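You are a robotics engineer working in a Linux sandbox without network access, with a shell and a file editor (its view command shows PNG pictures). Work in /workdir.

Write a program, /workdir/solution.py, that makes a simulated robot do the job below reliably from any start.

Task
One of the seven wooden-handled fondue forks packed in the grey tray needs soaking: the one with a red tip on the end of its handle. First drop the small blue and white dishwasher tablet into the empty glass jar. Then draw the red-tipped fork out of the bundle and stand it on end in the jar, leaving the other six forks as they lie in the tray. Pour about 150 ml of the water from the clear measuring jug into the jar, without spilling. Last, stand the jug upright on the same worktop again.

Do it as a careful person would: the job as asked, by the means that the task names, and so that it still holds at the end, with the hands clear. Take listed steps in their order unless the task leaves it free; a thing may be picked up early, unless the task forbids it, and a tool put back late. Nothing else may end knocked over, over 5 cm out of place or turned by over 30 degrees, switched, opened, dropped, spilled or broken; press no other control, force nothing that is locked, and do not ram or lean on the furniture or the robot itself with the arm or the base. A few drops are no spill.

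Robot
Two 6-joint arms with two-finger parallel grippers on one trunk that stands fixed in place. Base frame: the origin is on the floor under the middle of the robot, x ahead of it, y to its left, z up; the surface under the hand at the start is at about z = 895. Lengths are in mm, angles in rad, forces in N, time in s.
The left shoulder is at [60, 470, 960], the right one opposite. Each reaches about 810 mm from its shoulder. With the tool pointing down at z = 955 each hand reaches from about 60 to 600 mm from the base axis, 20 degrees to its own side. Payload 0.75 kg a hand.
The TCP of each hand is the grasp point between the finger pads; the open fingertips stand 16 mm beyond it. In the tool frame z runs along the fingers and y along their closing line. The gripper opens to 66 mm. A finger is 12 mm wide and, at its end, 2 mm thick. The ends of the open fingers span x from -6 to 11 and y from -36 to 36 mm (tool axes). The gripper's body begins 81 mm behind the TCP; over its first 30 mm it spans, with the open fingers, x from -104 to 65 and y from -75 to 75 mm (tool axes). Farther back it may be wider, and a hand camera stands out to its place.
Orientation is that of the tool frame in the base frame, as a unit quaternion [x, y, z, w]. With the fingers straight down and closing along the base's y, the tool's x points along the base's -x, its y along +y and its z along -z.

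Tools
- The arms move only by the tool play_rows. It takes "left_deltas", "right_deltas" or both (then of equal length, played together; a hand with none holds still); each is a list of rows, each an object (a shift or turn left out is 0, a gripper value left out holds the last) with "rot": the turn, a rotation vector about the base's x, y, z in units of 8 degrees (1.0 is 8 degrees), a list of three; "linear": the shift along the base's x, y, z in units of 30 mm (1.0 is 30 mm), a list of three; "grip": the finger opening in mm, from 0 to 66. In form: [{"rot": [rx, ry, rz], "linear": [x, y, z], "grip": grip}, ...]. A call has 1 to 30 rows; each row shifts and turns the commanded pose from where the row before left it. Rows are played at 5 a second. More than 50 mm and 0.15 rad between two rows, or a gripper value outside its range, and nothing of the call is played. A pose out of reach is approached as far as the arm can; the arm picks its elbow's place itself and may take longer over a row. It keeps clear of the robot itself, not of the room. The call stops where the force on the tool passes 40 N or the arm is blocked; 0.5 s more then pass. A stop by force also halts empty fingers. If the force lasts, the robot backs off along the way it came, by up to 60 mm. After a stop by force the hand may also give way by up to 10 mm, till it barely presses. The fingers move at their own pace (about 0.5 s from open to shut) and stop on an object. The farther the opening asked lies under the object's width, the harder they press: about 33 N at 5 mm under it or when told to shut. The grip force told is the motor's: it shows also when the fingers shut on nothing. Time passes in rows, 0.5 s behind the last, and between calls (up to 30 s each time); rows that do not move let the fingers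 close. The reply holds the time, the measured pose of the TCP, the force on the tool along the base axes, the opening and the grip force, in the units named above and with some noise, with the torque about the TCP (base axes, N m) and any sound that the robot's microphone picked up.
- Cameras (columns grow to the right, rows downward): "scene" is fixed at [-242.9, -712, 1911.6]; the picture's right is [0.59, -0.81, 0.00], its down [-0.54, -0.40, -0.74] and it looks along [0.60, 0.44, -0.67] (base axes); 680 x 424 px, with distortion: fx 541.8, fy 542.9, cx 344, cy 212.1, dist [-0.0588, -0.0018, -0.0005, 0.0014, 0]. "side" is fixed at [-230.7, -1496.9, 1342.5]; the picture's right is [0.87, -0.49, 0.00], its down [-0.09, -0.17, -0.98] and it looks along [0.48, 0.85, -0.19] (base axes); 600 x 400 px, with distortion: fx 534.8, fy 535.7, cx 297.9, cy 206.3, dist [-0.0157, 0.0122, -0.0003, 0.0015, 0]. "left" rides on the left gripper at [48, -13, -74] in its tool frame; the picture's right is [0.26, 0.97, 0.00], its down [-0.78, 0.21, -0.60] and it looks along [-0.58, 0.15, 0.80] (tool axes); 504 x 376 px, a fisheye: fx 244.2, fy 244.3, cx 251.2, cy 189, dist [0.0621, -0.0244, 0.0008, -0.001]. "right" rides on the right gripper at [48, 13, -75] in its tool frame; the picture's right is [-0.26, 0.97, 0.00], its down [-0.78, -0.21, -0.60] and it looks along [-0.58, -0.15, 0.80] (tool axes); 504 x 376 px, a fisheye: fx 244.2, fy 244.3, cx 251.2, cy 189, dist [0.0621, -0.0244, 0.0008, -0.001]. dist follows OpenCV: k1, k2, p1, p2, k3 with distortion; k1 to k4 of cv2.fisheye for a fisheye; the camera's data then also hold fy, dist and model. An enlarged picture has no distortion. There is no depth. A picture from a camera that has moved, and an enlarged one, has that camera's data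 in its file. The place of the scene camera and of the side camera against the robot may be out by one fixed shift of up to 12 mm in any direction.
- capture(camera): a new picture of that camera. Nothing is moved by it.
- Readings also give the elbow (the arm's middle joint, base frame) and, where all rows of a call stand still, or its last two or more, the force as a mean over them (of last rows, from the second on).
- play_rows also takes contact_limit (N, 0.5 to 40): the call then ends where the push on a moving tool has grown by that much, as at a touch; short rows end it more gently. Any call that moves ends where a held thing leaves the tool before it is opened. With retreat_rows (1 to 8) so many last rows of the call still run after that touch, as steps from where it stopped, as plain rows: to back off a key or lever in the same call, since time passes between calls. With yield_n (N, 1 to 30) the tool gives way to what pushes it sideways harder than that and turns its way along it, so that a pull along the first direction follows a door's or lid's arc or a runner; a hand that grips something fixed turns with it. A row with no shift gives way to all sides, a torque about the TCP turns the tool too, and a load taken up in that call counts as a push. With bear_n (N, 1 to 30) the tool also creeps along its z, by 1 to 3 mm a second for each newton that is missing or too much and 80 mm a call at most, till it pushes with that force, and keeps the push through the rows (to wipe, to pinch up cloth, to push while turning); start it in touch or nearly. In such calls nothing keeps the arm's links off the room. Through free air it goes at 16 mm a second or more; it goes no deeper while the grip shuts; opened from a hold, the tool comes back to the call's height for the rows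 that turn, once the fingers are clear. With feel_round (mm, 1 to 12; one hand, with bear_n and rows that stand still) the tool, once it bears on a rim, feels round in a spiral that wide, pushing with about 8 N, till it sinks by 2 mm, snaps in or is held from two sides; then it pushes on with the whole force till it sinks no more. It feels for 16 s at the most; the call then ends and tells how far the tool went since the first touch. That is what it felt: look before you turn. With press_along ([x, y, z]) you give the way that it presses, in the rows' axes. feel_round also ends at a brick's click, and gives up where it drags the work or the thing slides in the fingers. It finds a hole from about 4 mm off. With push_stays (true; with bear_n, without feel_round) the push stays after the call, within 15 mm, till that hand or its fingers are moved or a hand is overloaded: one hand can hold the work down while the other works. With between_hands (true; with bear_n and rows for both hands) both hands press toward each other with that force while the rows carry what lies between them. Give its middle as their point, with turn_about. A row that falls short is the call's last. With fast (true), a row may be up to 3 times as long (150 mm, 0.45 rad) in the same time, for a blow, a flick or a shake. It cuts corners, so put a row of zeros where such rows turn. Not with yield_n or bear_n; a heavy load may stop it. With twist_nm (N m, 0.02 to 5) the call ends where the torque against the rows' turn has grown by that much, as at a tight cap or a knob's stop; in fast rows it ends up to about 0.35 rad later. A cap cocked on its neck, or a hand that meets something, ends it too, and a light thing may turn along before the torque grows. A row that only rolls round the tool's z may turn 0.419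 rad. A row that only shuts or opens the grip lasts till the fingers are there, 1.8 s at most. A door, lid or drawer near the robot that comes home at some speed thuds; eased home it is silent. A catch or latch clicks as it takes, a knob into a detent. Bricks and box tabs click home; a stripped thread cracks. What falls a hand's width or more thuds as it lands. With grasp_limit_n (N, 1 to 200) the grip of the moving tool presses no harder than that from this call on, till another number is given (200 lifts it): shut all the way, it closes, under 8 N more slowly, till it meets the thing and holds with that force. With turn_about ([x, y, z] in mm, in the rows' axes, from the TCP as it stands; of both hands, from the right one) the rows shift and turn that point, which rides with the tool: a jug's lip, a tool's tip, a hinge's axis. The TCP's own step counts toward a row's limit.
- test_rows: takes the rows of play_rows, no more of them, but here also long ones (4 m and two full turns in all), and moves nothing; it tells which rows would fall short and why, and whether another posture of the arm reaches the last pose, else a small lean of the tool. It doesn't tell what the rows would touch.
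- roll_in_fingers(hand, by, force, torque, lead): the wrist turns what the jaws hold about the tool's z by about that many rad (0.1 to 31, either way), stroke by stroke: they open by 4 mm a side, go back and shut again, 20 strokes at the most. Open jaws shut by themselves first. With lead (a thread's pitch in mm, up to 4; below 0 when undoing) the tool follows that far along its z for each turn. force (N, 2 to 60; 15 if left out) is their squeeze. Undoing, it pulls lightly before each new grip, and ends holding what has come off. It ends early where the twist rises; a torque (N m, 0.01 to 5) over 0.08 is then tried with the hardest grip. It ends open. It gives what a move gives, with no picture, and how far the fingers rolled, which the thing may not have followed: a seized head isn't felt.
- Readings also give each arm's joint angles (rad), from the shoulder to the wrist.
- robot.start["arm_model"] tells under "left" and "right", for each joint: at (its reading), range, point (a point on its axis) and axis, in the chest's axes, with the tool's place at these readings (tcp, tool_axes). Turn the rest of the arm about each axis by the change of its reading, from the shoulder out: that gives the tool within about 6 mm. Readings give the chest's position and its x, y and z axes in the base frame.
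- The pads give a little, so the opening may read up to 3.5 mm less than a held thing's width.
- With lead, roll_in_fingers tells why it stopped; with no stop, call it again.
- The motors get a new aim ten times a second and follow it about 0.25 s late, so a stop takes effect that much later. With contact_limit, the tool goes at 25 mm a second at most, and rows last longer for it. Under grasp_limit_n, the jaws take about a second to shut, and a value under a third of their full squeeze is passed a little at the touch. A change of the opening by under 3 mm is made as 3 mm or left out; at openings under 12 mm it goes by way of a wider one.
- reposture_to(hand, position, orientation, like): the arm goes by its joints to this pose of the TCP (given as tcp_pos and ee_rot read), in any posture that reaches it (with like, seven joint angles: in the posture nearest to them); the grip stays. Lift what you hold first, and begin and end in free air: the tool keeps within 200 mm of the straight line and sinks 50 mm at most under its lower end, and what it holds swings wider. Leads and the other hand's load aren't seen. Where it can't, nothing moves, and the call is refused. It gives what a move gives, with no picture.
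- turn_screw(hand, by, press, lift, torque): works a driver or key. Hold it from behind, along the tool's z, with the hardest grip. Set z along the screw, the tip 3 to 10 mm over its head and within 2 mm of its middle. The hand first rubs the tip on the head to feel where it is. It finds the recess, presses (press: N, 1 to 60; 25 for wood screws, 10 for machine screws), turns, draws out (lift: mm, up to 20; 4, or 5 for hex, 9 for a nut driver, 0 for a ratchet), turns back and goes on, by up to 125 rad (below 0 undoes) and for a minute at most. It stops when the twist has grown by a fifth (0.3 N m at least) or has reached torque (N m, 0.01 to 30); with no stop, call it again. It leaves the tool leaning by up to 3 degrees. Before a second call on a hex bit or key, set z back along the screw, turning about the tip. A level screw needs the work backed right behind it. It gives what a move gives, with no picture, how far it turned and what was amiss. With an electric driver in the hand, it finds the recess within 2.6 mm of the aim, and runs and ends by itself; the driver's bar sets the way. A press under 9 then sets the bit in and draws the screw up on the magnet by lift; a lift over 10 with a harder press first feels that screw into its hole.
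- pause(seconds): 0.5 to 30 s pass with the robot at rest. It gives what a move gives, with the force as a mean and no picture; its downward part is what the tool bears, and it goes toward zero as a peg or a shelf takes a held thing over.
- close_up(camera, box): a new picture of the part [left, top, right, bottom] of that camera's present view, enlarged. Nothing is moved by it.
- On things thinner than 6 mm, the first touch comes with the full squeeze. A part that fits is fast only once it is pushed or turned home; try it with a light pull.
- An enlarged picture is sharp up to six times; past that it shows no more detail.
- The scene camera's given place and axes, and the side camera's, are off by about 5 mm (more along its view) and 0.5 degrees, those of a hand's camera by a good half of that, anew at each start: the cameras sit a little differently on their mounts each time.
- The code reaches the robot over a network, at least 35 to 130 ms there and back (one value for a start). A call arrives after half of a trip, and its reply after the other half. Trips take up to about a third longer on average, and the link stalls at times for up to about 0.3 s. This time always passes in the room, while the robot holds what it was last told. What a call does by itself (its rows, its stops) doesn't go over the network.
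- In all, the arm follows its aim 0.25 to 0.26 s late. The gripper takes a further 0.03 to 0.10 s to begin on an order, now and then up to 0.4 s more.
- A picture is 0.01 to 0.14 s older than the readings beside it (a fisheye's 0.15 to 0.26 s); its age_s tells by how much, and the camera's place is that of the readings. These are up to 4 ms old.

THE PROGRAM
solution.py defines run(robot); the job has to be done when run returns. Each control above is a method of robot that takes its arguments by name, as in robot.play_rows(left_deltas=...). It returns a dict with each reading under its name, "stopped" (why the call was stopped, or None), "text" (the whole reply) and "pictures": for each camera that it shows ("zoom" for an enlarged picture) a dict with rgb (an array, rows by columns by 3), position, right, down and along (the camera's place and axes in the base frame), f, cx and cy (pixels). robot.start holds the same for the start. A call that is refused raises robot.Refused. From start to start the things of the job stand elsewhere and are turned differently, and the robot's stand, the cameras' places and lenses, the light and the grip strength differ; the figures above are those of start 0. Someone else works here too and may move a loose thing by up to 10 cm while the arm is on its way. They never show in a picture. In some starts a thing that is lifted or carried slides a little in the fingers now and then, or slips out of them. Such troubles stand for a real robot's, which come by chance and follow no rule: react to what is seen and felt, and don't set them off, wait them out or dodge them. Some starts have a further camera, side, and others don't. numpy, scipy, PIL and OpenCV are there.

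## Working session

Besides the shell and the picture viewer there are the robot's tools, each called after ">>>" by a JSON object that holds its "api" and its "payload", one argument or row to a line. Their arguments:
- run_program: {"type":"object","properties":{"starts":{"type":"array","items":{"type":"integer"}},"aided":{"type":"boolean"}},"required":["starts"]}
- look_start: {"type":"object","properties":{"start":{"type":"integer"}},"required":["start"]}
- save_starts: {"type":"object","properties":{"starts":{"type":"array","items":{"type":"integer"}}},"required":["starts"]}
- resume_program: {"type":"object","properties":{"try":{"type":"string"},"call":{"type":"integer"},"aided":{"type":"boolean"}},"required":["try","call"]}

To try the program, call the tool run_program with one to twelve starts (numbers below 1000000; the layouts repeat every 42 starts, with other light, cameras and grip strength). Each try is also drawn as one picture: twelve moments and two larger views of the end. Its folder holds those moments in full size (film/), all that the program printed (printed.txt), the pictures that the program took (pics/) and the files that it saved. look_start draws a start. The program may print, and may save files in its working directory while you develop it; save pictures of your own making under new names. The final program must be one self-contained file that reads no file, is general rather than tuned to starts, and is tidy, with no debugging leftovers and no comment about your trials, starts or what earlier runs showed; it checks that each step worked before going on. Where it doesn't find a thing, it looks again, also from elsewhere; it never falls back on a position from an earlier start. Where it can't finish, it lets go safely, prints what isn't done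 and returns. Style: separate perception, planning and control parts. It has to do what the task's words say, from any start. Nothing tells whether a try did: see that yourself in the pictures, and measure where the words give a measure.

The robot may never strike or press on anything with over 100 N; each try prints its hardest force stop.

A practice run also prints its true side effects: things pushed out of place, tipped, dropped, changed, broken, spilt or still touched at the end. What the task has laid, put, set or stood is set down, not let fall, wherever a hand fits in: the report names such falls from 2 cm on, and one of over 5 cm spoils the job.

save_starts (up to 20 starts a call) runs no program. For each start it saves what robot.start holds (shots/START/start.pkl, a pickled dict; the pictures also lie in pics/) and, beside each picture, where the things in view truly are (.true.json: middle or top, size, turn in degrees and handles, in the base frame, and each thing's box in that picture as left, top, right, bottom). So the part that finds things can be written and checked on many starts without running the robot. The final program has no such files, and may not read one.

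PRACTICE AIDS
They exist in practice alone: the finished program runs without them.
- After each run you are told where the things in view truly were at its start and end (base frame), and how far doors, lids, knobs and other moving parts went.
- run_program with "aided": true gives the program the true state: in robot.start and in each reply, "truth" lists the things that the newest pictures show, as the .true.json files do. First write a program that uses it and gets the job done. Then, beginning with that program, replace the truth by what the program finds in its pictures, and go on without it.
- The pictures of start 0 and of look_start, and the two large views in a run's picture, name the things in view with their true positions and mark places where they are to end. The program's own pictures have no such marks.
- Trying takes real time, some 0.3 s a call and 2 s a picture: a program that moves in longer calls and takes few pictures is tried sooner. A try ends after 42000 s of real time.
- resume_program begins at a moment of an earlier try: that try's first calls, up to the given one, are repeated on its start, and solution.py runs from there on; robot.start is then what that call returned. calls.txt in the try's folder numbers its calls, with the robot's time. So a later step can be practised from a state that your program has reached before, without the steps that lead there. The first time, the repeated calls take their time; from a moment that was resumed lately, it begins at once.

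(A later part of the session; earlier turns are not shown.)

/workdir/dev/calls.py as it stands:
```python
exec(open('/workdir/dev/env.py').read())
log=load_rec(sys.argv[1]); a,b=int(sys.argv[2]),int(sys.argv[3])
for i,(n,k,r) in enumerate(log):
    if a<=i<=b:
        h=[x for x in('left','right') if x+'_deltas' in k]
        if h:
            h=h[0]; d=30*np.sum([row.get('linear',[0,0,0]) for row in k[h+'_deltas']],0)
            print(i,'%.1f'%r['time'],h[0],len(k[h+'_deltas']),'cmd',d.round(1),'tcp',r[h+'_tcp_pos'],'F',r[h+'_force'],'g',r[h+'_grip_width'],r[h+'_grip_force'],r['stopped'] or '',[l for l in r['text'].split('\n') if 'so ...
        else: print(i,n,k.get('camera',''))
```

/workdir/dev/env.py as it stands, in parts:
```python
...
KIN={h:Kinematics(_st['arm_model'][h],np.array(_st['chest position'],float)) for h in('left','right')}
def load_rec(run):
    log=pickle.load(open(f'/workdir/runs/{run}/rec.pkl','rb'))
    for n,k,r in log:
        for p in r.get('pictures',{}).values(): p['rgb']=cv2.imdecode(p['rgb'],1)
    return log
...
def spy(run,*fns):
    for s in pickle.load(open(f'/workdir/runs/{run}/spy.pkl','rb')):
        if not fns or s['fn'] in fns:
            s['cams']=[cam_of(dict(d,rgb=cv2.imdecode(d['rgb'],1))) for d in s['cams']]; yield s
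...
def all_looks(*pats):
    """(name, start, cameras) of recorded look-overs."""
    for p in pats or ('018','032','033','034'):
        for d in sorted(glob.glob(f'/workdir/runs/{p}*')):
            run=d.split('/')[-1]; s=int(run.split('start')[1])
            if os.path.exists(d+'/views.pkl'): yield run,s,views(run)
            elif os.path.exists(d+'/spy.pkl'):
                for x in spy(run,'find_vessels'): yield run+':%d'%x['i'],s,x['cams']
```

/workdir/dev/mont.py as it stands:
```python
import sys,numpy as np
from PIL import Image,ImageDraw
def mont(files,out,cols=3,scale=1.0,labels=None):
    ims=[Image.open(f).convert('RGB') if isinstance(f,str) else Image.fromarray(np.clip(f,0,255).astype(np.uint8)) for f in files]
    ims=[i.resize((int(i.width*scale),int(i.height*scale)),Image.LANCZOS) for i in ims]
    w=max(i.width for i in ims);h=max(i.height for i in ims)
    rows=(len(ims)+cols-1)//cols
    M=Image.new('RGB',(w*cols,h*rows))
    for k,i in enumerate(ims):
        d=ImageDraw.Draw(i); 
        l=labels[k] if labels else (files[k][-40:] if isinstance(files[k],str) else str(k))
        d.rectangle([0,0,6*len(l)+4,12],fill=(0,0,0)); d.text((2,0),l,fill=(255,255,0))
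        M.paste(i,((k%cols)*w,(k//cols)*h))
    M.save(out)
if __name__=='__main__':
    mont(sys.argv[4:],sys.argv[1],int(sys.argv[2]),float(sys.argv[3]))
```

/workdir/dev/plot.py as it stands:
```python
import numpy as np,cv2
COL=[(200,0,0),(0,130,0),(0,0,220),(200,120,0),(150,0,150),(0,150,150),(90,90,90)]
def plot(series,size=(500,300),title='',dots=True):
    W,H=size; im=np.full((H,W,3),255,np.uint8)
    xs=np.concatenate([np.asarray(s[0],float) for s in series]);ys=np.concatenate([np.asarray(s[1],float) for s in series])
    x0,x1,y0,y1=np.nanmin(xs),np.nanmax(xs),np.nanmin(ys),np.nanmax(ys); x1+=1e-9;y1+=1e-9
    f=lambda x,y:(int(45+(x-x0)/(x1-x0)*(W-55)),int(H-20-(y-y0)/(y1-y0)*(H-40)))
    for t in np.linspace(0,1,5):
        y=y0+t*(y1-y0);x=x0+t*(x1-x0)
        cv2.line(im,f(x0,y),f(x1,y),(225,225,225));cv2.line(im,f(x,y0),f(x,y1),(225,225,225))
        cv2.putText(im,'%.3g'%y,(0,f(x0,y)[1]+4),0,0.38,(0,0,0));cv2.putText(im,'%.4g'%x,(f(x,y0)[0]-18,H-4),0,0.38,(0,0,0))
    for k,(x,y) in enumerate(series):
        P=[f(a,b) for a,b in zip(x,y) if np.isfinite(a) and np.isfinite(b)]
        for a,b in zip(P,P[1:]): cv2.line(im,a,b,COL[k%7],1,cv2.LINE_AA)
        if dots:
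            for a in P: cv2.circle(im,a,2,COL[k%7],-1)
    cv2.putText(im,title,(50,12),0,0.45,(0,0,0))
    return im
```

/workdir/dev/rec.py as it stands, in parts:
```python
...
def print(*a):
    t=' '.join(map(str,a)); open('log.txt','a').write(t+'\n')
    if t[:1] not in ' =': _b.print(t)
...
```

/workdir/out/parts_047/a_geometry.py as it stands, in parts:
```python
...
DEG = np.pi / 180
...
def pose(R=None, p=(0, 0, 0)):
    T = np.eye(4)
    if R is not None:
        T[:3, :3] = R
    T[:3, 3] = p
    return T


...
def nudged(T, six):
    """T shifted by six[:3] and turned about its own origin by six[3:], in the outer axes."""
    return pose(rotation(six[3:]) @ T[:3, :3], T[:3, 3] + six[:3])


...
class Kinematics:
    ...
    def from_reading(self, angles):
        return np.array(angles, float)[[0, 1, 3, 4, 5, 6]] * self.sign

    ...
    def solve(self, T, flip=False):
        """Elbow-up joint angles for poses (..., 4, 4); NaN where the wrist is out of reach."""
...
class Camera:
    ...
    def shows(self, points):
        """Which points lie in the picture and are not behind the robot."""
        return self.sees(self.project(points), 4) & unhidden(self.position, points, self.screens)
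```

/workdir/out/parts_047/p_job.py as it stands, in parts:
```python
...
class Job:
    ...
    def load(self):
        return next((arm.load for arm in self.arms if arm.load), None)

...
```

View /workdir/out/m.png

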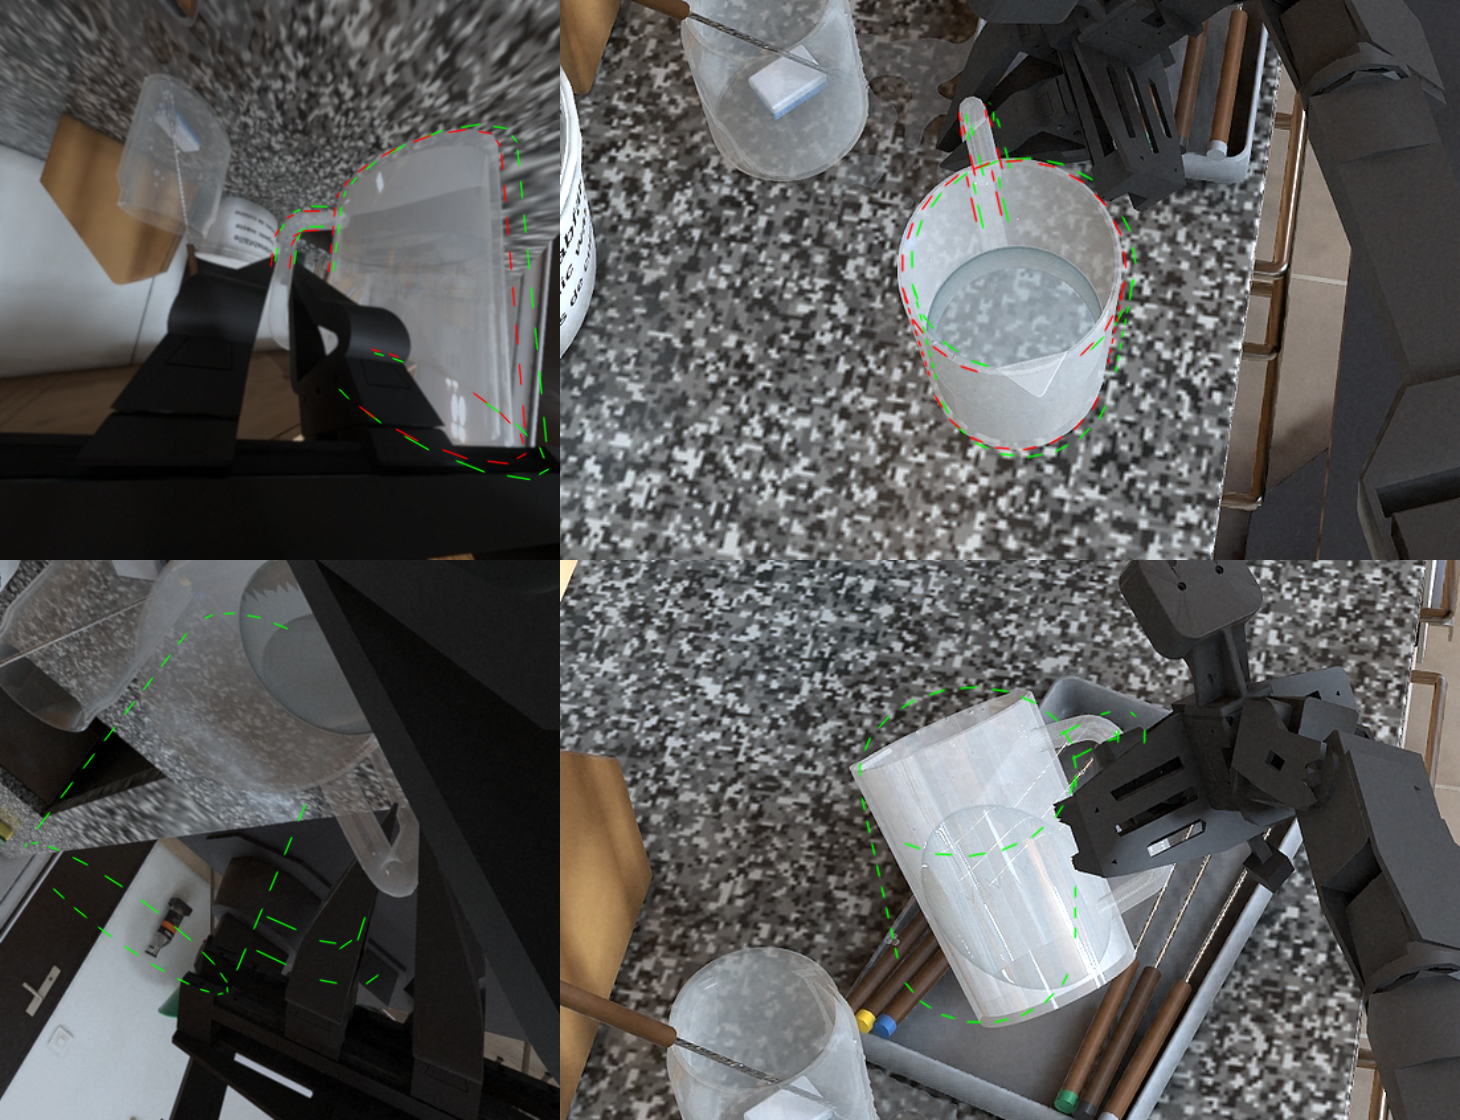

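```bash
cd /workdir && export OMP_NUM_THREADS=1 && python3 dev/calls.py 047_start1090 198 236 | cut -c1-250; python3 - <<'E'
exec(open('/workdir/dev/env.py').read())
import PIL.Image
log=load_rec('047_start1090')
for i in (285,286,287,288,296,301,302,308): print(i,log[i][2]['text'][:60].replace('\n',' '),[l for l in log[i][2]['text'].split('\n') if not any(l.startswith(p) for p in('left','right','time','chest'))])
S=list(spy('047_start1090','find_vessels'))[-4:]
print([x['i'] for x in S])
row=[]
for x in S[:2]:
    print(len(x['cams']))
    row.append(np.hstack([cv2.resize(c.rgb.clip(0,255).astype(np.uint8),(680,423)) for c in x['cams'][:4] if c.shows(np.array([[450,0,895.]]))[0] or c.shows(np.array([[330,190,895.]]))[0]][:2]))
W=max(r.shape[1] for r in row)
PIL.Image.fromarray(np.vstack([np.pad(r,((0,0),(0,W-r.shape[1]),(0,0))) for r in row])).save('out/m.png')
E
```

```text
198 capture right
199 close_up right
200 close_up scene
201 378.5 r 6 cmd [ 1.6 11.9  1. ] tcp [553.1, -129.8, 972.5] F [-16.6, -7.2, 1.5] g 30.0 0.0  
202 380.2 r 6 cmd [ 2.6 11.6 -0.3] tcp [555.7, -117.3, 971.8] F [-18.1, -7.3, 2.0] g 30.0 0.0  
203 381.2 r 2 cmd [1.7 6.1 0.7] tcp [557.4, -111.7, 973.3] F [-18.4, -8.4, 1.7] g 30.0 0.0  
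204 382.3 r 2 cmd [0 0 0] tcp [557.7, -110.8, 973.4] F [-16.2, -8.1, 2.0] g 7.8 33.2  
205 384.5 r 8 cmd [-2.9 -4.5 51.1] tcp [556.8, -112.4, 989.6] F [-0.6, 0.5, -12.6] g 7.6 32.9  
206 387.1 r 10 cmd [-5.8 -2.3 67.6] tcp [556.5, -113.9, 1057.3] F [10.5, 4.1, -9.3] g 7.6 32.9  
207 pause 
208 capture right
209 close_up right
210 close_up scene
211 394.1 r 22 cmd [-170.6   17.1   93.5] tcp [381.6, -100.0, 1180.3] F [-9.0, -12.3, -11.0] g 7.4 33.0  
212 399.1 r 22 cmd [  -6.4  223.3 -124.4] tcp [374.9, 123.5, 1050.3] F [-7.1, -26.4, -6.5] g 7.4 32.3  
213 401.4 r 9 cmd [  0.1   2.  -57.9] tcp [375.4, 126.5, 1002.2] F [1.0, 3.3, 4.5] g 7.4 32.8  
214 402.4 r 2 cmd [ 1.6 -4.5 18.5] tcp [376.6, 124.7, 999.8] F [5.2, 21.9, -2.3] g 7.2 32.4  
215 403.3 r 2 cmd [ -2.9   3.6 -32.2] tcp [376.4, 124.1, 998.0] F [1.2, -7.0, 5.4] g 7.2 33.5  
216 404.3 r 2 cmd [-0.5  3.  -2. ] tcp [375.4, 125.9, 991.6] F [-5.4, -22.9, 3.0] g 7.2 32.4  
217 405.2 r 2 cmd [ -0.3  -2.4 -11.9] tcp [375.4, 126.3, 989.9] F [-0.7, -0.8, 8.9] g 7.2 33.3  
218 406.2 r 2 cmd [-0.  -1.2 -7.6] tcp [375.5, 126.0, 989.1] F [2.0, 3.8, 11.1] g 7.2 32.6  
219 407.1 r 2 cmd [ 1.8  0.1 30. ] tcp [375.4, 125.4, 988.4] F [4.6, 15.2, 1.5] g 7.2 33.2  
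220 408.3 r 2 cmd [0 0 0] tcp [375.3, 124.9, 987.1] F [3.5, 13.7, -0.1] g 30.4 0.0  
221 409.2 r 2 cmd [0 0 0] tcp [375.3, 124.8, 986.9] F [3.4, 11.7, -0.6] g 30.4 0.0  
222 410.2 r 2 cmd [  0.   -0.  -22.6] tcp [375.0, 123.7, 978.9] F [0.9, 4.2, 4.9] g 30.4 0.1  
223 411.2 r 2 cmd [0.5 3.3 0.7] tcp [375.6, 125.6, 973.3] F [-6.1, -20.1, 2.1] g 30.4 0.1  
224 413.3 r 8 cmd [-27.4 -19.7  22.3] tcp [349.1, 109.7, 975.5] F [5.8, 22.2, -4.9] g 30.4 0.1  
225 415.3 r 7 cmd [-27.9 -17.6  10.9] tcp [321.1, 93.4, 987.4] F [5.4, 21.8, -5.4] g 30.4 0.0  
226 419.9 r 20 cmd [ 205.9 -471.7   59.5] tcp [529.1, -375.9, 1060.0] F [10.2, 6.1, -2.6] g 30.4 0.0  
227 424.5 r 20 cmd [-356.7 -308.7  105.9] tcp [170.8, -692.7, 1173.6] F [2.0, -0.6, -8.3] g 30.4 0.1  
228 426.5 r 2 cmd [0 0 0] tcp [170.9, -692.6, 1173.7] F [1.3, 0.8, 1.0] g 66.0 0.0  
229 close_up scene
230 close_up scene
231 close_up scene
232 close_up scene
233 430.8 r 17 cmd [152.9 358.3 -25.3] tcp [320.6, -331.6, 1158.2] F [1.3, -1.6, 6.7] g 66.0 0.1  
234 pause 
235 capture right
236 434.3 r 8 cmd [82.3  0.1  7.6] tcp [403.7, -330.2, 1164.6] F [0.0, 2.4, 8.6] g 66.0 0.1  
285 time: 517.2 left_tcp_pos: [360.7, -114.4, 1039.1] left_ee_ro []
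286 time: 521.7 left_tcp_pos: [361.2, -114.9, 1039.2] left_ee_ro []
287 time: 526.0 left_tcp_pos: [361.5, -115.2, 1039.2] left_ee_ro []
288 time: 527.1 left_tcp_pos: [361.6, -115.3, 1039.2] left_ee_ro []
296 time: 531.9 left_tcp_pos: [357.9, -115.2, 1043.4] left_ee_ro []
301 time: 546.6 left_tcp_pos: [387.5, -122.3, 1041.3] left_ee_ro []
302 time: 549.0 left_tcp_pos: [378.3, -131.4, 997.6] left_ee_rot []
308 time: 555.7 left_tcp_pos: [385.1, -125.0, 952.7] left_ee_rot []
[187, 260, 345, 372]
13
12
```

View /workdir/out/m.png

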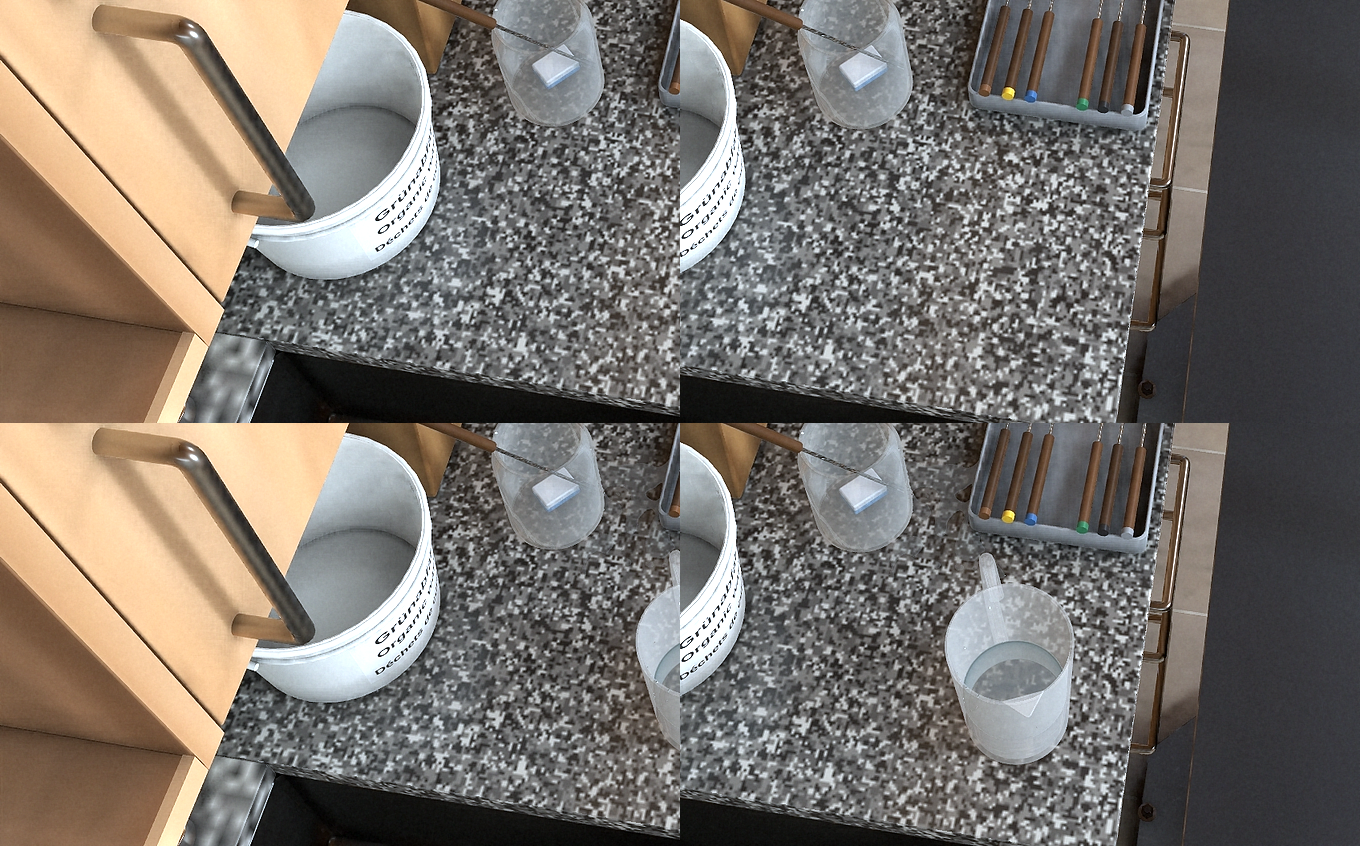

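```bash
cd /workdir && export OMP_NUM_THREADS=1 && cat > dev/t_rows.py <<'E'
exec(open('/workdir/dev/env.py').read())
log=pickle.load(open('/workdir/runs/%s/rec.pkl'%sys.argv[1],'rb')); want=list(map(int,sys.argv[2:]))
rd=lambda r,h:pose(Rotation.from_quat(r[h+'_ee_rot']).as_matrix(),r[h+'_tcp_pos'])
C={h:rd(log[0][2],h) for h in KIN}; last={}
for i,(n,k,r) in enumerate(log):
    for h in KIN:
        rows=k.get(h+'_deltas',[])
        if i in want and rows: print('call',i,h,'read q before',KIN[h].from_reading(last[h]),'after',KIN[h].from_reading(r[h+'_joint angles'])); C0=C[h]
        for row in rows:
            C[h]=nudged(C[h],np.r_[30*np.array(row.get('linear',[0,0,0])),8*DEG*np.array(row.get('rot',[0,0,0]))])
            if i in want:
                up=(C[h][:3,:3]@C0[:3,:3].T)@Z
                print('  ',C[h][:3,3].round(),'tilt %.1f'%(np.arccos(up[2])/DEG),'step %.0f %.1f'%(30*np.linalg.norm(row.get('linear',0)),8*np.linalg.norm(row.get('rot',0))),KIN[h].solve(C[h]))
        if rows and r['stopped']: C[h]=rd(r,h)
        if h+'_joint angles' in r: last[h]=r[h+'_joint angles']
E
python3 dev/t_rows.py 047_start1090 211 212 285
```

```text
call 211 right read q before [ 0.36  0.51  1.28  1.29  0.99 -1.59] after [ 0.84 -0.19  1.82  0.12  0.28 -0.11]
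   [ 548. -118. 1096.] tilt 0.5 step 6 1.2 [ 0.36  0.43  1.31  1.31  0.96 -1.58]
   [ 539. -120. 1098.] tilt 0.8 step 9 1.2 [ 0.37  0.39  1.37  1.33  0.93 -1.59]
   [ 530. -126. 1102.] tilt 1.1 step 12 2.1 [ 0.37  0.33  1.45  1.34  0.89 -1.6 ]
   [ 518. -134. 1108.] tilt 1.5 step 16 2.8 [ 0.37  0.26  1.54  1.36  0.84 -1.6 ]
   [ 506. -142. 1114.] tilt 2.3 step 16 3.0 [ 0.38  0.18  1.62  1.38  0.78 -1.59]
   [ 493. -150. 1120.] tilt 2.7 step 16 2.8 [ 0.39  0.11  1.7   1.39  0.73 -1.58]
   [ 481. -158. 1125.] tilt 3.2 step 16 2.8 [ 0.4   0.04  1.77  1.4   0.68 -1.56]
   [ 468. -166. 1130.] tilt 3.3 step 16 2.6 [ 0.41 -0.02  1.84  1.39  0.62 -1.53]
   [ 455. -174. 1136.] tilt 3.8 step 16 2.7 [ 0.43 -0.09  1.9   1.38  0.57 -1.49]
   [ 443. -181. 1141.] tilt 4.2 step 16 2.7 [ 0.45 -0.16  1.95  1.35  0.51 -1.43]
   [ 433. -177. 1148.] tilt 4.3 step 13 1.1 [ 0.49 -0.19  1.96  1.3   0.46 -1.36]
   [ 425. -166. 1163.] tilt 4.1 step 19 1.0 [ 0.53 -0.21  1.93  1.22  0.42 -1.26]
   [ 417. -156. 1172.] tilt 4.0 step 16 0.5 [ 0.58 -0.22  1.92  1.12  0.38 -1.15]
   [ 408. -147. 1180.] tilt 4.0 step 15 0.4 [ 0.63 -0.23  1.9   0.99  0.34 -1.  ]
   [ 400. -138. 1187.] tilt 3.9 step 14 0.4 [ 0.68 -0.23  1.88  0.84  0.31 -0.84]
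   [ 393. -130. 1194.] tilt 3.9 step 12 0.4 [ 0.72 -0.24  1.86  0.68  0.3  -0.67]
   [ 387. -123. 1200.] tilt 3.8 step 11 0.4 [ 0.76 -0.24  1.84  0.52  0.29 -0.5 ]
   [ 381. -116. 1206.] tilt 3.8 step 11 0.4 [ 0.79 -0.24  1.82  0.36  0.29 -0.34]
   [ 379. -109. 1203.] tilt 3.6 step 9 1.2 [ 0.82 -0.22  1.81  0.24  0.3  -0.21]
   [ 380. -102. 1198.] tilt 3.6 step 8 0.6 [ 0.84 -0.2   1.8   0.16  0.29 -0.13]
   [ 381.  -98. 1193.] tilt 3.7 step 6 0.5 [ 0.84 -0.19  1.8   0.12  0.28 -0.08]
   [ 381.  -98. 1193.] tilt 3.7 step 0 0.0 [ 0.84 -0.19  1.8   0.12  0.28 -0.08]
call 212 right read q before [ 0.84 -0.19  1.82  0.12  0.28 -0.11] after [ 1.28  0.64  1.08 -1.22  0.77  1.53]
   [ 387.  -92. 1183.] tilt 1.8 step 13 1.8 [ 0.85 -0.16  1.78  0.08  0.3  -0.04]
   [ 387.  -87. 1182.] tilt 1.3 step 5 0.7 [ 0.86 -0.14  1.77  0.    0.28  0.05]
   [ 387.  -81. 1178.] tilt 1.4 step 7 0.8 [ 0.88 -0.13  1.77 -0.12  0.27  0.17]
   [ 388.  -73. 1174.] tilt 1.4 step 9 1.1 [ 0.91 -0.1   1.76 -0.27  0.27  0.34]
   [ 388.  -65. 1170.] tilt 1.4 step 9 1.1 [ 0.93 -0.08  1.74 -0.43  0.27  0.51]
   [ 389.  -57. 1164.] tilt 1.6 step 10 1.3 [ 0.96 -0.05  1.73 -0.58  0.28  0.68]
   [ 389.  -47. 1159.] tilt 1.5 step 11 1.3 [ 0.98 -0.02  1.71 -0.74  0.3   0.85]
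   [ 389.  -34. 1153.] tilt 1.6 step 14 1.4 [ 1.01  0.02  1.69 -0.89  0.32  1.02]
   [ 388.  -20. 1147.] tilt 1.8 step 15 1.5 [ 1.05  0.06  1.66 -1.01  0.36  1.16]
   [ 388.   -6. 1140.] tilt 2.0 step 16 1.4 [ 1.08  0.11  1.63 -1.1   0.39  1.27]
   [ 387.    8. 1133.] tilt 2.4 step 16 1.4 [ 1.1   0.15  1.59 -1.16  0.43  1.35]
   [ 386.   22. 1125.] tilt 2.7 step 16 1.4 [ 1.13  0.2   1.54 -1.21  0.47  1.42]
   [ 384.   35. 1118.] tilt 3.1 step 16 1.3 [ 1.15  0.26  1.5  -1.23  0.51  1.46]
   [ 383.   49. 1111.] tilt 3.5 step 16 1.3 [ 1.18  0.31  1.44 -1.25  0.55  1.5 ]
   [ 382.   63. 1103.] tilt 3.8 step 16 1.3 [ 1.2   0.36  1.39 -1.26  0.59  1.52]
   [ 381.   77. 1096.] tilt 4.2 step 16 1.3 [ 1.22  0.42  1.32 -1.25  0.63  1.54]
   [ 379.   91. 1088.] tilt 4.8 step 16 1.5 [ 1.24  0.48  1.25 -1.24  0.67  1.54]
   [ 377.  105. 1080.] tilt 5.2 step 16 1.3 [ 1.26  0.54  1.18 -1.23  0.71  1.54]
   [ 376.  115. 1074.] tilt 5.1 step 12 0.8 [ 1.27  0.59  1.11 -1.22  0.75  1.53]
   [ 375.  122. 1070.] tilt 5.3 step 8 0.7 [ 1.28  0.62  1.07 -1.21  0.77  1.53]
   [ 375.  125. 1068.] tilt 5.4 step 4 0.3 [ 1.28  0.64  1.04 -1.2   0.78  1.52]
   [ 375.  125. 1068.] tilt 5.4 step 0 0.0 [ 1.28  0.64  1.04 -1.2   0.78  1.52]
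call 285 left read q before [-1.19  0.32  1.39  0.94  1.54 -1.78] after [-1.23  0.64  0.93  0.61  0.9  -0.68]
   [ 372.  124. 1089.] tilt 0.2 step 5 1.3 [-1.19  0.27  1.38  0.94  1.52 -1.76]
   [ 369.  117. 1090.] tilt 0.4 step 7 2.0 [-1.2   0.27  1.38  0.94  1.51 -1.75]
   [ 363.  107. 1091.] tilt 0.5 step 11 2.9 [-1.22  0.27  1.38  0.95  1.49 -1.73]
   [ 355.   94. 1092.] tilt 0.8 step 15 3.8 [-1.25  0.27  1.38  0.95  1.46 -1.69]
   [ 348.   81. 1094.] tilt 1.2 step 15 3.9 [-1.27  0.27  1.38  0.95  1.43 -1.66]
   [ 340.   69. 1095.] tilt 1.5 step 15 3.9 [-1.3   0.27  1.37  0.95  1.4  -1.63]
   [ 331.   57. 1096.] tilt 1.9 step 15 3.9 [-1.32  0.27  1.37  0.95  1.37 -1.59]
   [ 322.   45. 1096.] tilt 2.1 step 15 3.8 [-1.34  0.27  1.37  0.94  1.34 -1.56]
   [ 314.   33. 1097.] tilt 2.6 step 14 3.9 [-1.36  0.26  1.37  0.94  1.3  -1.52]
   [ 306.   22. 1098.] tilt 3.0 step 14 3.9 [-1.37  0.26  1.37  0.93  1.27 -1.48]
   [ 298.   11. 1099.] tilt 3.4 step 14 3.9 [-1.39  0.26  1.37  0.93  1.23 -1.44]
   [ 295.   -2. 1092.] tilt 4.6 step 15 3.8 [-1.39  0.29  1.35  0.92  1.19 -1.39]
   [ 305.  -16. 1083.] tilt 6.1 step 20 3.2 [-1.37  0.33  1.32  0.9   1.15 -1.33]
   [ 313.  -31. 1073.] tilt 7.6 step 20 3.5 [-1.35  0.37  1.28  0.88  1.11 -1.26]
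   [ 321.  -45. 1067.] tilt 8.7 step 17 3.4 [-1.33  0.41  1.23  0.86  1.07 -1.18]
   [ 328.  -58. 1064.] tilt 9.5 step 15 3.4 [-1.31  0.45  1.19  0.83  1.03 -1.11]
   [ 336.  -71. 1061.] tilt 10.3 step 15 3.4 [-1.3   0.48  1.14  0.79  0.99 -1.02]
   [ 344.  -84. 1058.] tilt 11.0 step 15 3.5 [-1.28  0.52  1.08  0.75  0.95 -0.93]
   [ 352.  -97. 1054.] tilt 11.8 step 15 3.5 [-1.26  0.56  1.02  0.7   0.92 -0.83]
   [ 358. -106. 1052.] tilt 12.3 step 12 2.7 [-1.24  0.6   0.97  0.66  0.91 -0.75]
   [ 362. -112. 1050.] tilt 12.7 step 8 1.8 [-1.23  0.62  0.93  0.63  0.9  -0.69]
   [ 364. -115. 1049.] tilt 12.9 step 4 0.9 [-1.23  0.63  0.91  0.61  0.89 -0.66]
   [ 364. -115. 1049.] tilt 12.9 step 0 0.0 [-1.23  0.63  0.91  0.61  0.89 -0.66]
```

```bash
cd /workdir && cat > exp/e20.py <<'E'
import pickle, numpy as np
LOG=pickle.load(open('/workdir/runs/047_start1090/rec.pkl','rb'))
def run(robot):
    def play(rows):
        r=robot.play_rows(right_deltas=rows); print(r['time'],r['right_tcp_pos'],r['right_grip_width'],r['right_grip_force'],r['right_force'],r['right_moment'],np.round(r['right_joint angles'],2),r['stopped'])
        robot.close_up(camera='scene',box=[270,110,590,370])
    play(LOG[211][1]['right_deltas'])
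    rows=LOG[212][1]['right_deltas']
    for a,b in ((0,8),(8,14),(14,22)): play(rows[a:b])
    robot.capture(camera='right')
E
cp exp/e20.py solution.py
```

```text
(no output)
```

>>> {"api": "resume_program", "payload": {
  "try": "047_start1090",
  "call": 210
}}

```text
start 1090: the program ran to its end; ended at 400 s after 9 calls; force stops 0; side effects: measuring jug is still touched; something was spilt; picture: runs/048_start1090/film.png
truly, at the start (base frame, mm): dishwasher tablet middle [306.0, 105.0, 902.0], turned 146.0 degrees; empty jar middle [496.0, 38.0, 957.0], turned 96.0 degrees; fondue fork middle [320.0, -78.0, 916.0], turned -90.0 degrees; empty jar top [496.0, 38.0, 901.0], turned 96.0 degrees; measuring jug middle [494.0, -110.0, 965.0], turned 168.0 degrees; right worktop top [430.0, -350.0, 895.0], turned -90.0 degrees; fondue fork middle [299.0, -78.0, 916.0], turned -90.0 degrees; fondue fork middle [341.0, -78.0, 916.0], turned -90.0 degrees; thermometer button middle [316.0, -682.0, 917.0], slid to -0.0 (shut 0.0, open 5.0); kettle switch middle [553.0, -538.0, 933.0], turned to 0.0 degrees (shut 0.0, open 14.0); tap spout middle [605.0, 590.0, 1033.0], turned to 0.0 degrees (shut -25.0, open 55.0); kettle lid middle [651.0, -485.0, 1110.0], turned to -0.0 degrees (shut 0.0, open 82.0); probe thermometer middle [352.0, -781.0, 904.0], turned -160.0 degrees; kettle middle [650.0, -513.0, 1009.0], turned -90.0 degrees; top utensil drawer middle [445.0, -605.0, 796.0], slid to 0.0 (shut 0.0, open 410.0); kitchen tap lever middle [714.0, 552.0, 1085.0], turned to -0.0 degrees (shut 0.0, open 32.0)
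truly, at the end (base frame, mm): dishwasher tablet middle [499.0, 24.0, 908.0], turned -42.0 degrees; empty jar middle [496.0, 38.0, 957.0], turned 96.0 degrees; fondue fork middle [517.0, 52.0, 1008.0], turned -146.0 degrees; empty jar top [496.0, 38.0, 901.0], turned 96.0 degrees; measuring jug middle [342.0, 178.0, 1024.0], turned 106.0 degrees; right worktop top [430.0, -350.0, 895.0], turned -90.0 degrees; fondue fork middle [297.0, -77.0, 916.0], turned -90.0 degrees; fondue fork middle [342.0, -78.0, 916.0], turned -90.0 degrees; fondue fork middle [362.0, -78.0, 916.0], turned -90.0 degrees; fondue fork middle [383.0, -78.0, 916.0], turned -90.0 degrees; fondue fork middle [278.0, -78.0, 916.0], turned -90.0 degrees; fondue fork middle [257.0, -78.0, 916.0], turned -90.0 degrees; fork tray middle [320.0, -81.0, 910.0], turned 0.0 degrees; top cutlery drawer middle [445.0, -25.0, 796.0], slid to 0.0 (shut 0.0, open 410.0); compost bucket middle [655.0, 165.0, 963.0], turned -90.0 degrees; wooden block middle [660.0, -35.0, 1005.0], turned -90.0 degrees
truly, parts that move: thermometer button slides from 0 (shut) to 5 (open) mm: -0 at the start, -0 to -0 on the way, -0 at the end; kettle switch turns from 0 (shut) to 14 (open) degrees: 0 at the start, 0 to 0 on the way, 0 at the end; tap spout turns from -25 (shut) to 55 (open) degrees: 0 at the start, 0 to 0 on the way, 0 at the end; kettle lid turns from 0 (shut) to 82 (open) degrees: -0 at the start, -0 to -0 on the way, -0 at the end; top utensil drawer slides from 0 (shut) to 410 (open) mm: 0 at the start, 0 to 0 on the way, 0 at the end; kitchen tap lever turns from 0 (shut) to 32 (open) degrees: -0 at the start, -0 to -0 on the way, -0 at the end; cooker front left knob turns from 180 (shut) to 0 (open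) degrees: 180 at the start, 180 to 180 on the way, 180 at the end; top cutlery drawer slides from 0 (shut) to 410 (open) mm: 0 at the start, 0 to 0 on the way, 0 at the end
393.2 [382.1, -100.0, 1180.2] 7.2 32.3 [-8.0, -12.2, -10.6] [-0.2, -0.11, 0.0] [ 0.84 -0.18  0.    1.82  0.14  0.28 -0.13] None
395.5 [388.5, -36.2, 1140.8] 7.2 33.0 [-5.7, -15.2, -7.2] [0.03, -0.22, 0.26] [ 1.01  0.02  0.    1.72 -0.93  0.31  1.04] None
397.4 [383.1, 48.0, 1095.2] 7.2 33.9 [-5.6, -18.4, -5.1] [-0.11, -0.08, 0.32] [ 1.18  0.31  0.    1.48 -1.27  0.54  1.51] None
399.6 [375.2, 123.4, 1051.1] 7.2 33.6 [-6.6, -26.6, -6.8] [-0.16, -0.27, 0.29] [ 1.28  0.65  0.    1.07 -1.22  0.78  1.53] None
```

```bash
cd /workdir && python3 - <<'E'
import glob,PIL.Image,numpy as np
f=sorted(glob.glob('runs/048_start1090/pics/*.png'))[-5:]; print(f)
ims=[np.array(PIL.Image.open(x).convert('RGB').resize((620,500))) for x in f]; ims.append(ims[0]*0)
PIL.Image.fromarray(np.vstack([np.hstack(ims[:3]),np.hstack(ims[3:6])])).save('out/m.png')
E
```

```text
['runs/048_start1090/pics/246_zoom.png', 'runs/048_start1090/pics/248_zoom.png', 'runs/048_start1090/pics/250_zoom.png', 'runs/048_start1090/pics/252_zoom.png', 'runs/048_start1090/pics/253_right.png']
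```

View /workdir/out/m.png

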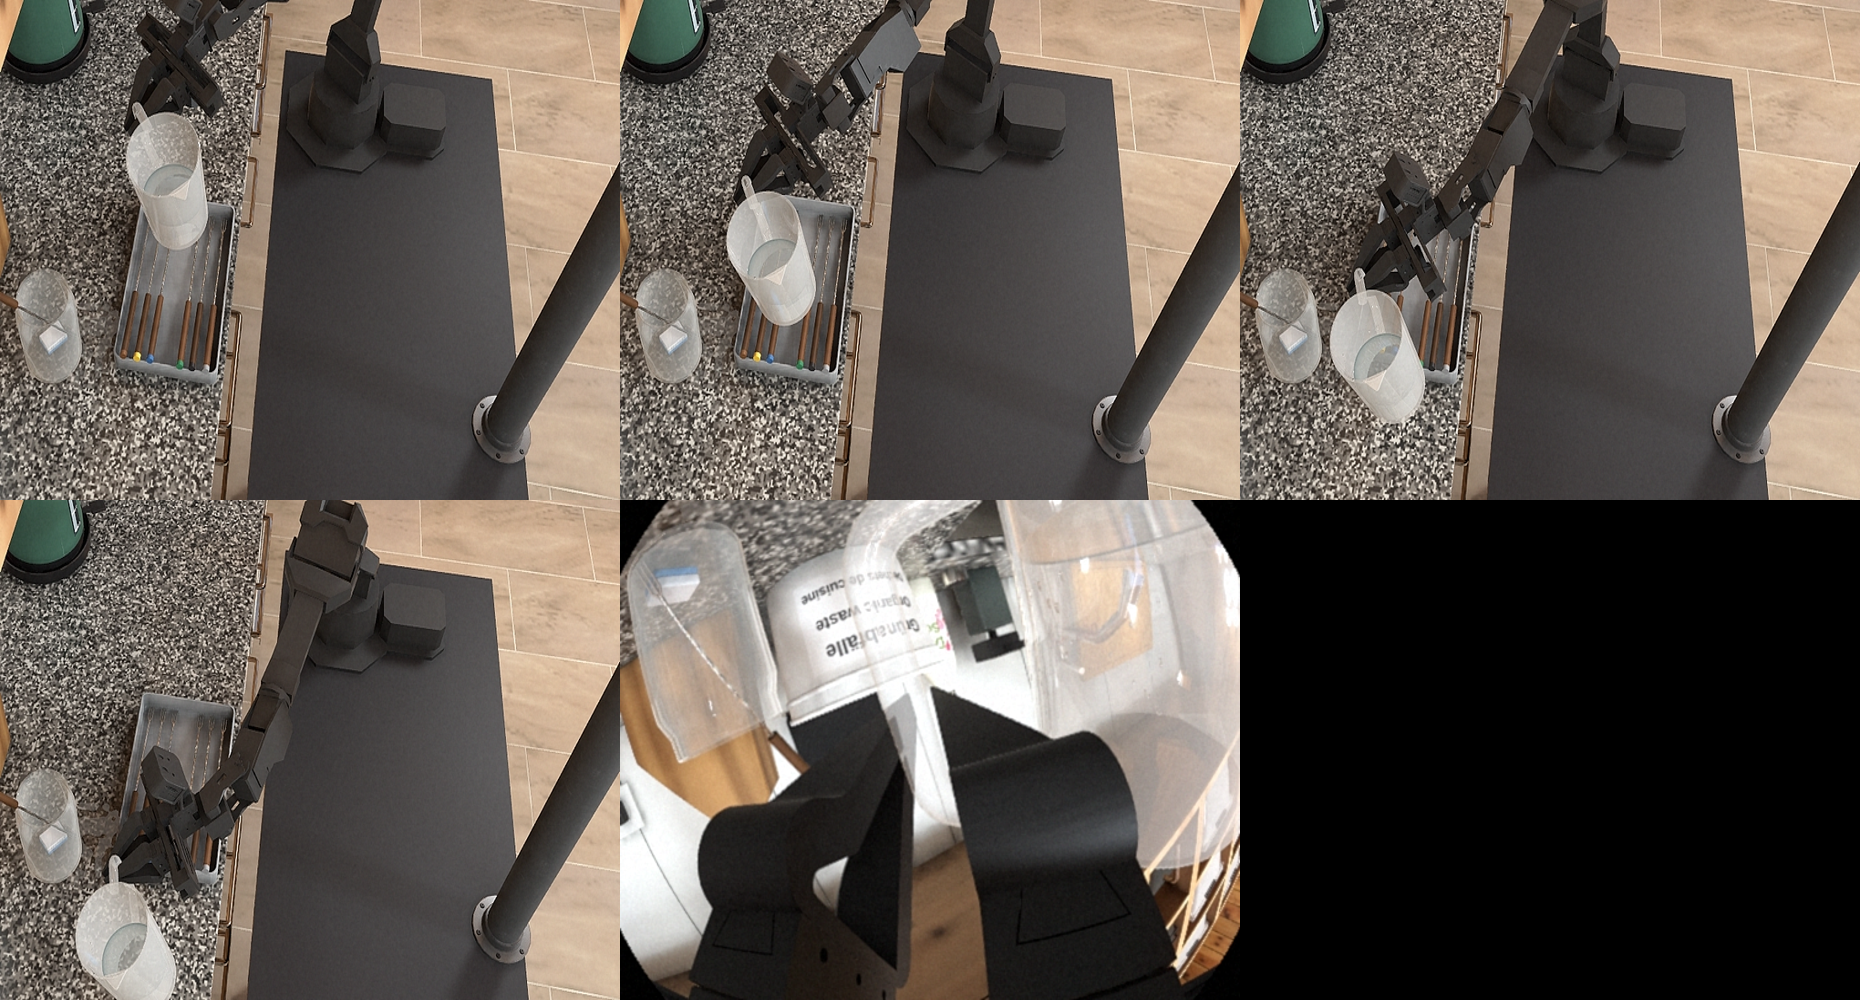

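```bash
cd /workdir; ls; ls runs | tail -30; wc -l parts/*; cat dev/build.sh; cat exp/e20.py
```

```text
__pycache__
dev
exp
out
parts
pics
runs
shots
solution.py
start0
039_start1152
040_start1071
040_start1072
040_start1073
040_start1074
040_start1075
040_start1153
041_start1076
041_start1077
041_start1078
041_start1079
041_start1080
041_start1081
042_start1082
042_start1083
042_start1084
042_start1085
042_start1159
042_start1163
043_start1159
044_start1159
045_start1159
046_start1159
047_start1086
047_start1087
047_start1088
047_start1089
047_start1090
047_start1166
048_start1090
   260 parts/a_geometry.py
    83 parts/b_outline.py
   210 parts/c_worktop.py
   417 parts/d_things.py
    64 parts/e_water.py
   186 parts/f_space.py
   381 parts/g_plans.py
    56 parts/h_posts.py
   185 parts/m_arm.py
   123 parts/n_eyes.py
   469 parts/p_job.py
  2434 total
#!/bin/bash
cd /workdir; cat parts/*.py "$@" > solution.py; python3 -m py_compile solution.py && wc -l solution.py
import pickle, numpy as np
LOG=pickle.load(open('/workdir/runs/047_start1090/rec.pkl','rb'))
def run(robot):
    def play(rows):
        r=robot.play_rows(right_deltas=rows); print(r['time'],r['right_tcp_pos'],r['right_grip_width'],r['right_grip_force'],r['right_force'],r['right_moment'],np.round(r['right_joint angles'],2),r['stopped'])
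        robot.close_up(camera='scene',box=[270,110,590,370])
    play(LOG[211][1]['right_deltas'])
    rows=LOG[212][1]['right_deltas']
    for a,b in ((0,8),(8,14),(14,22)): play(rows[a:b])
    robot.capture(camera='right')
```

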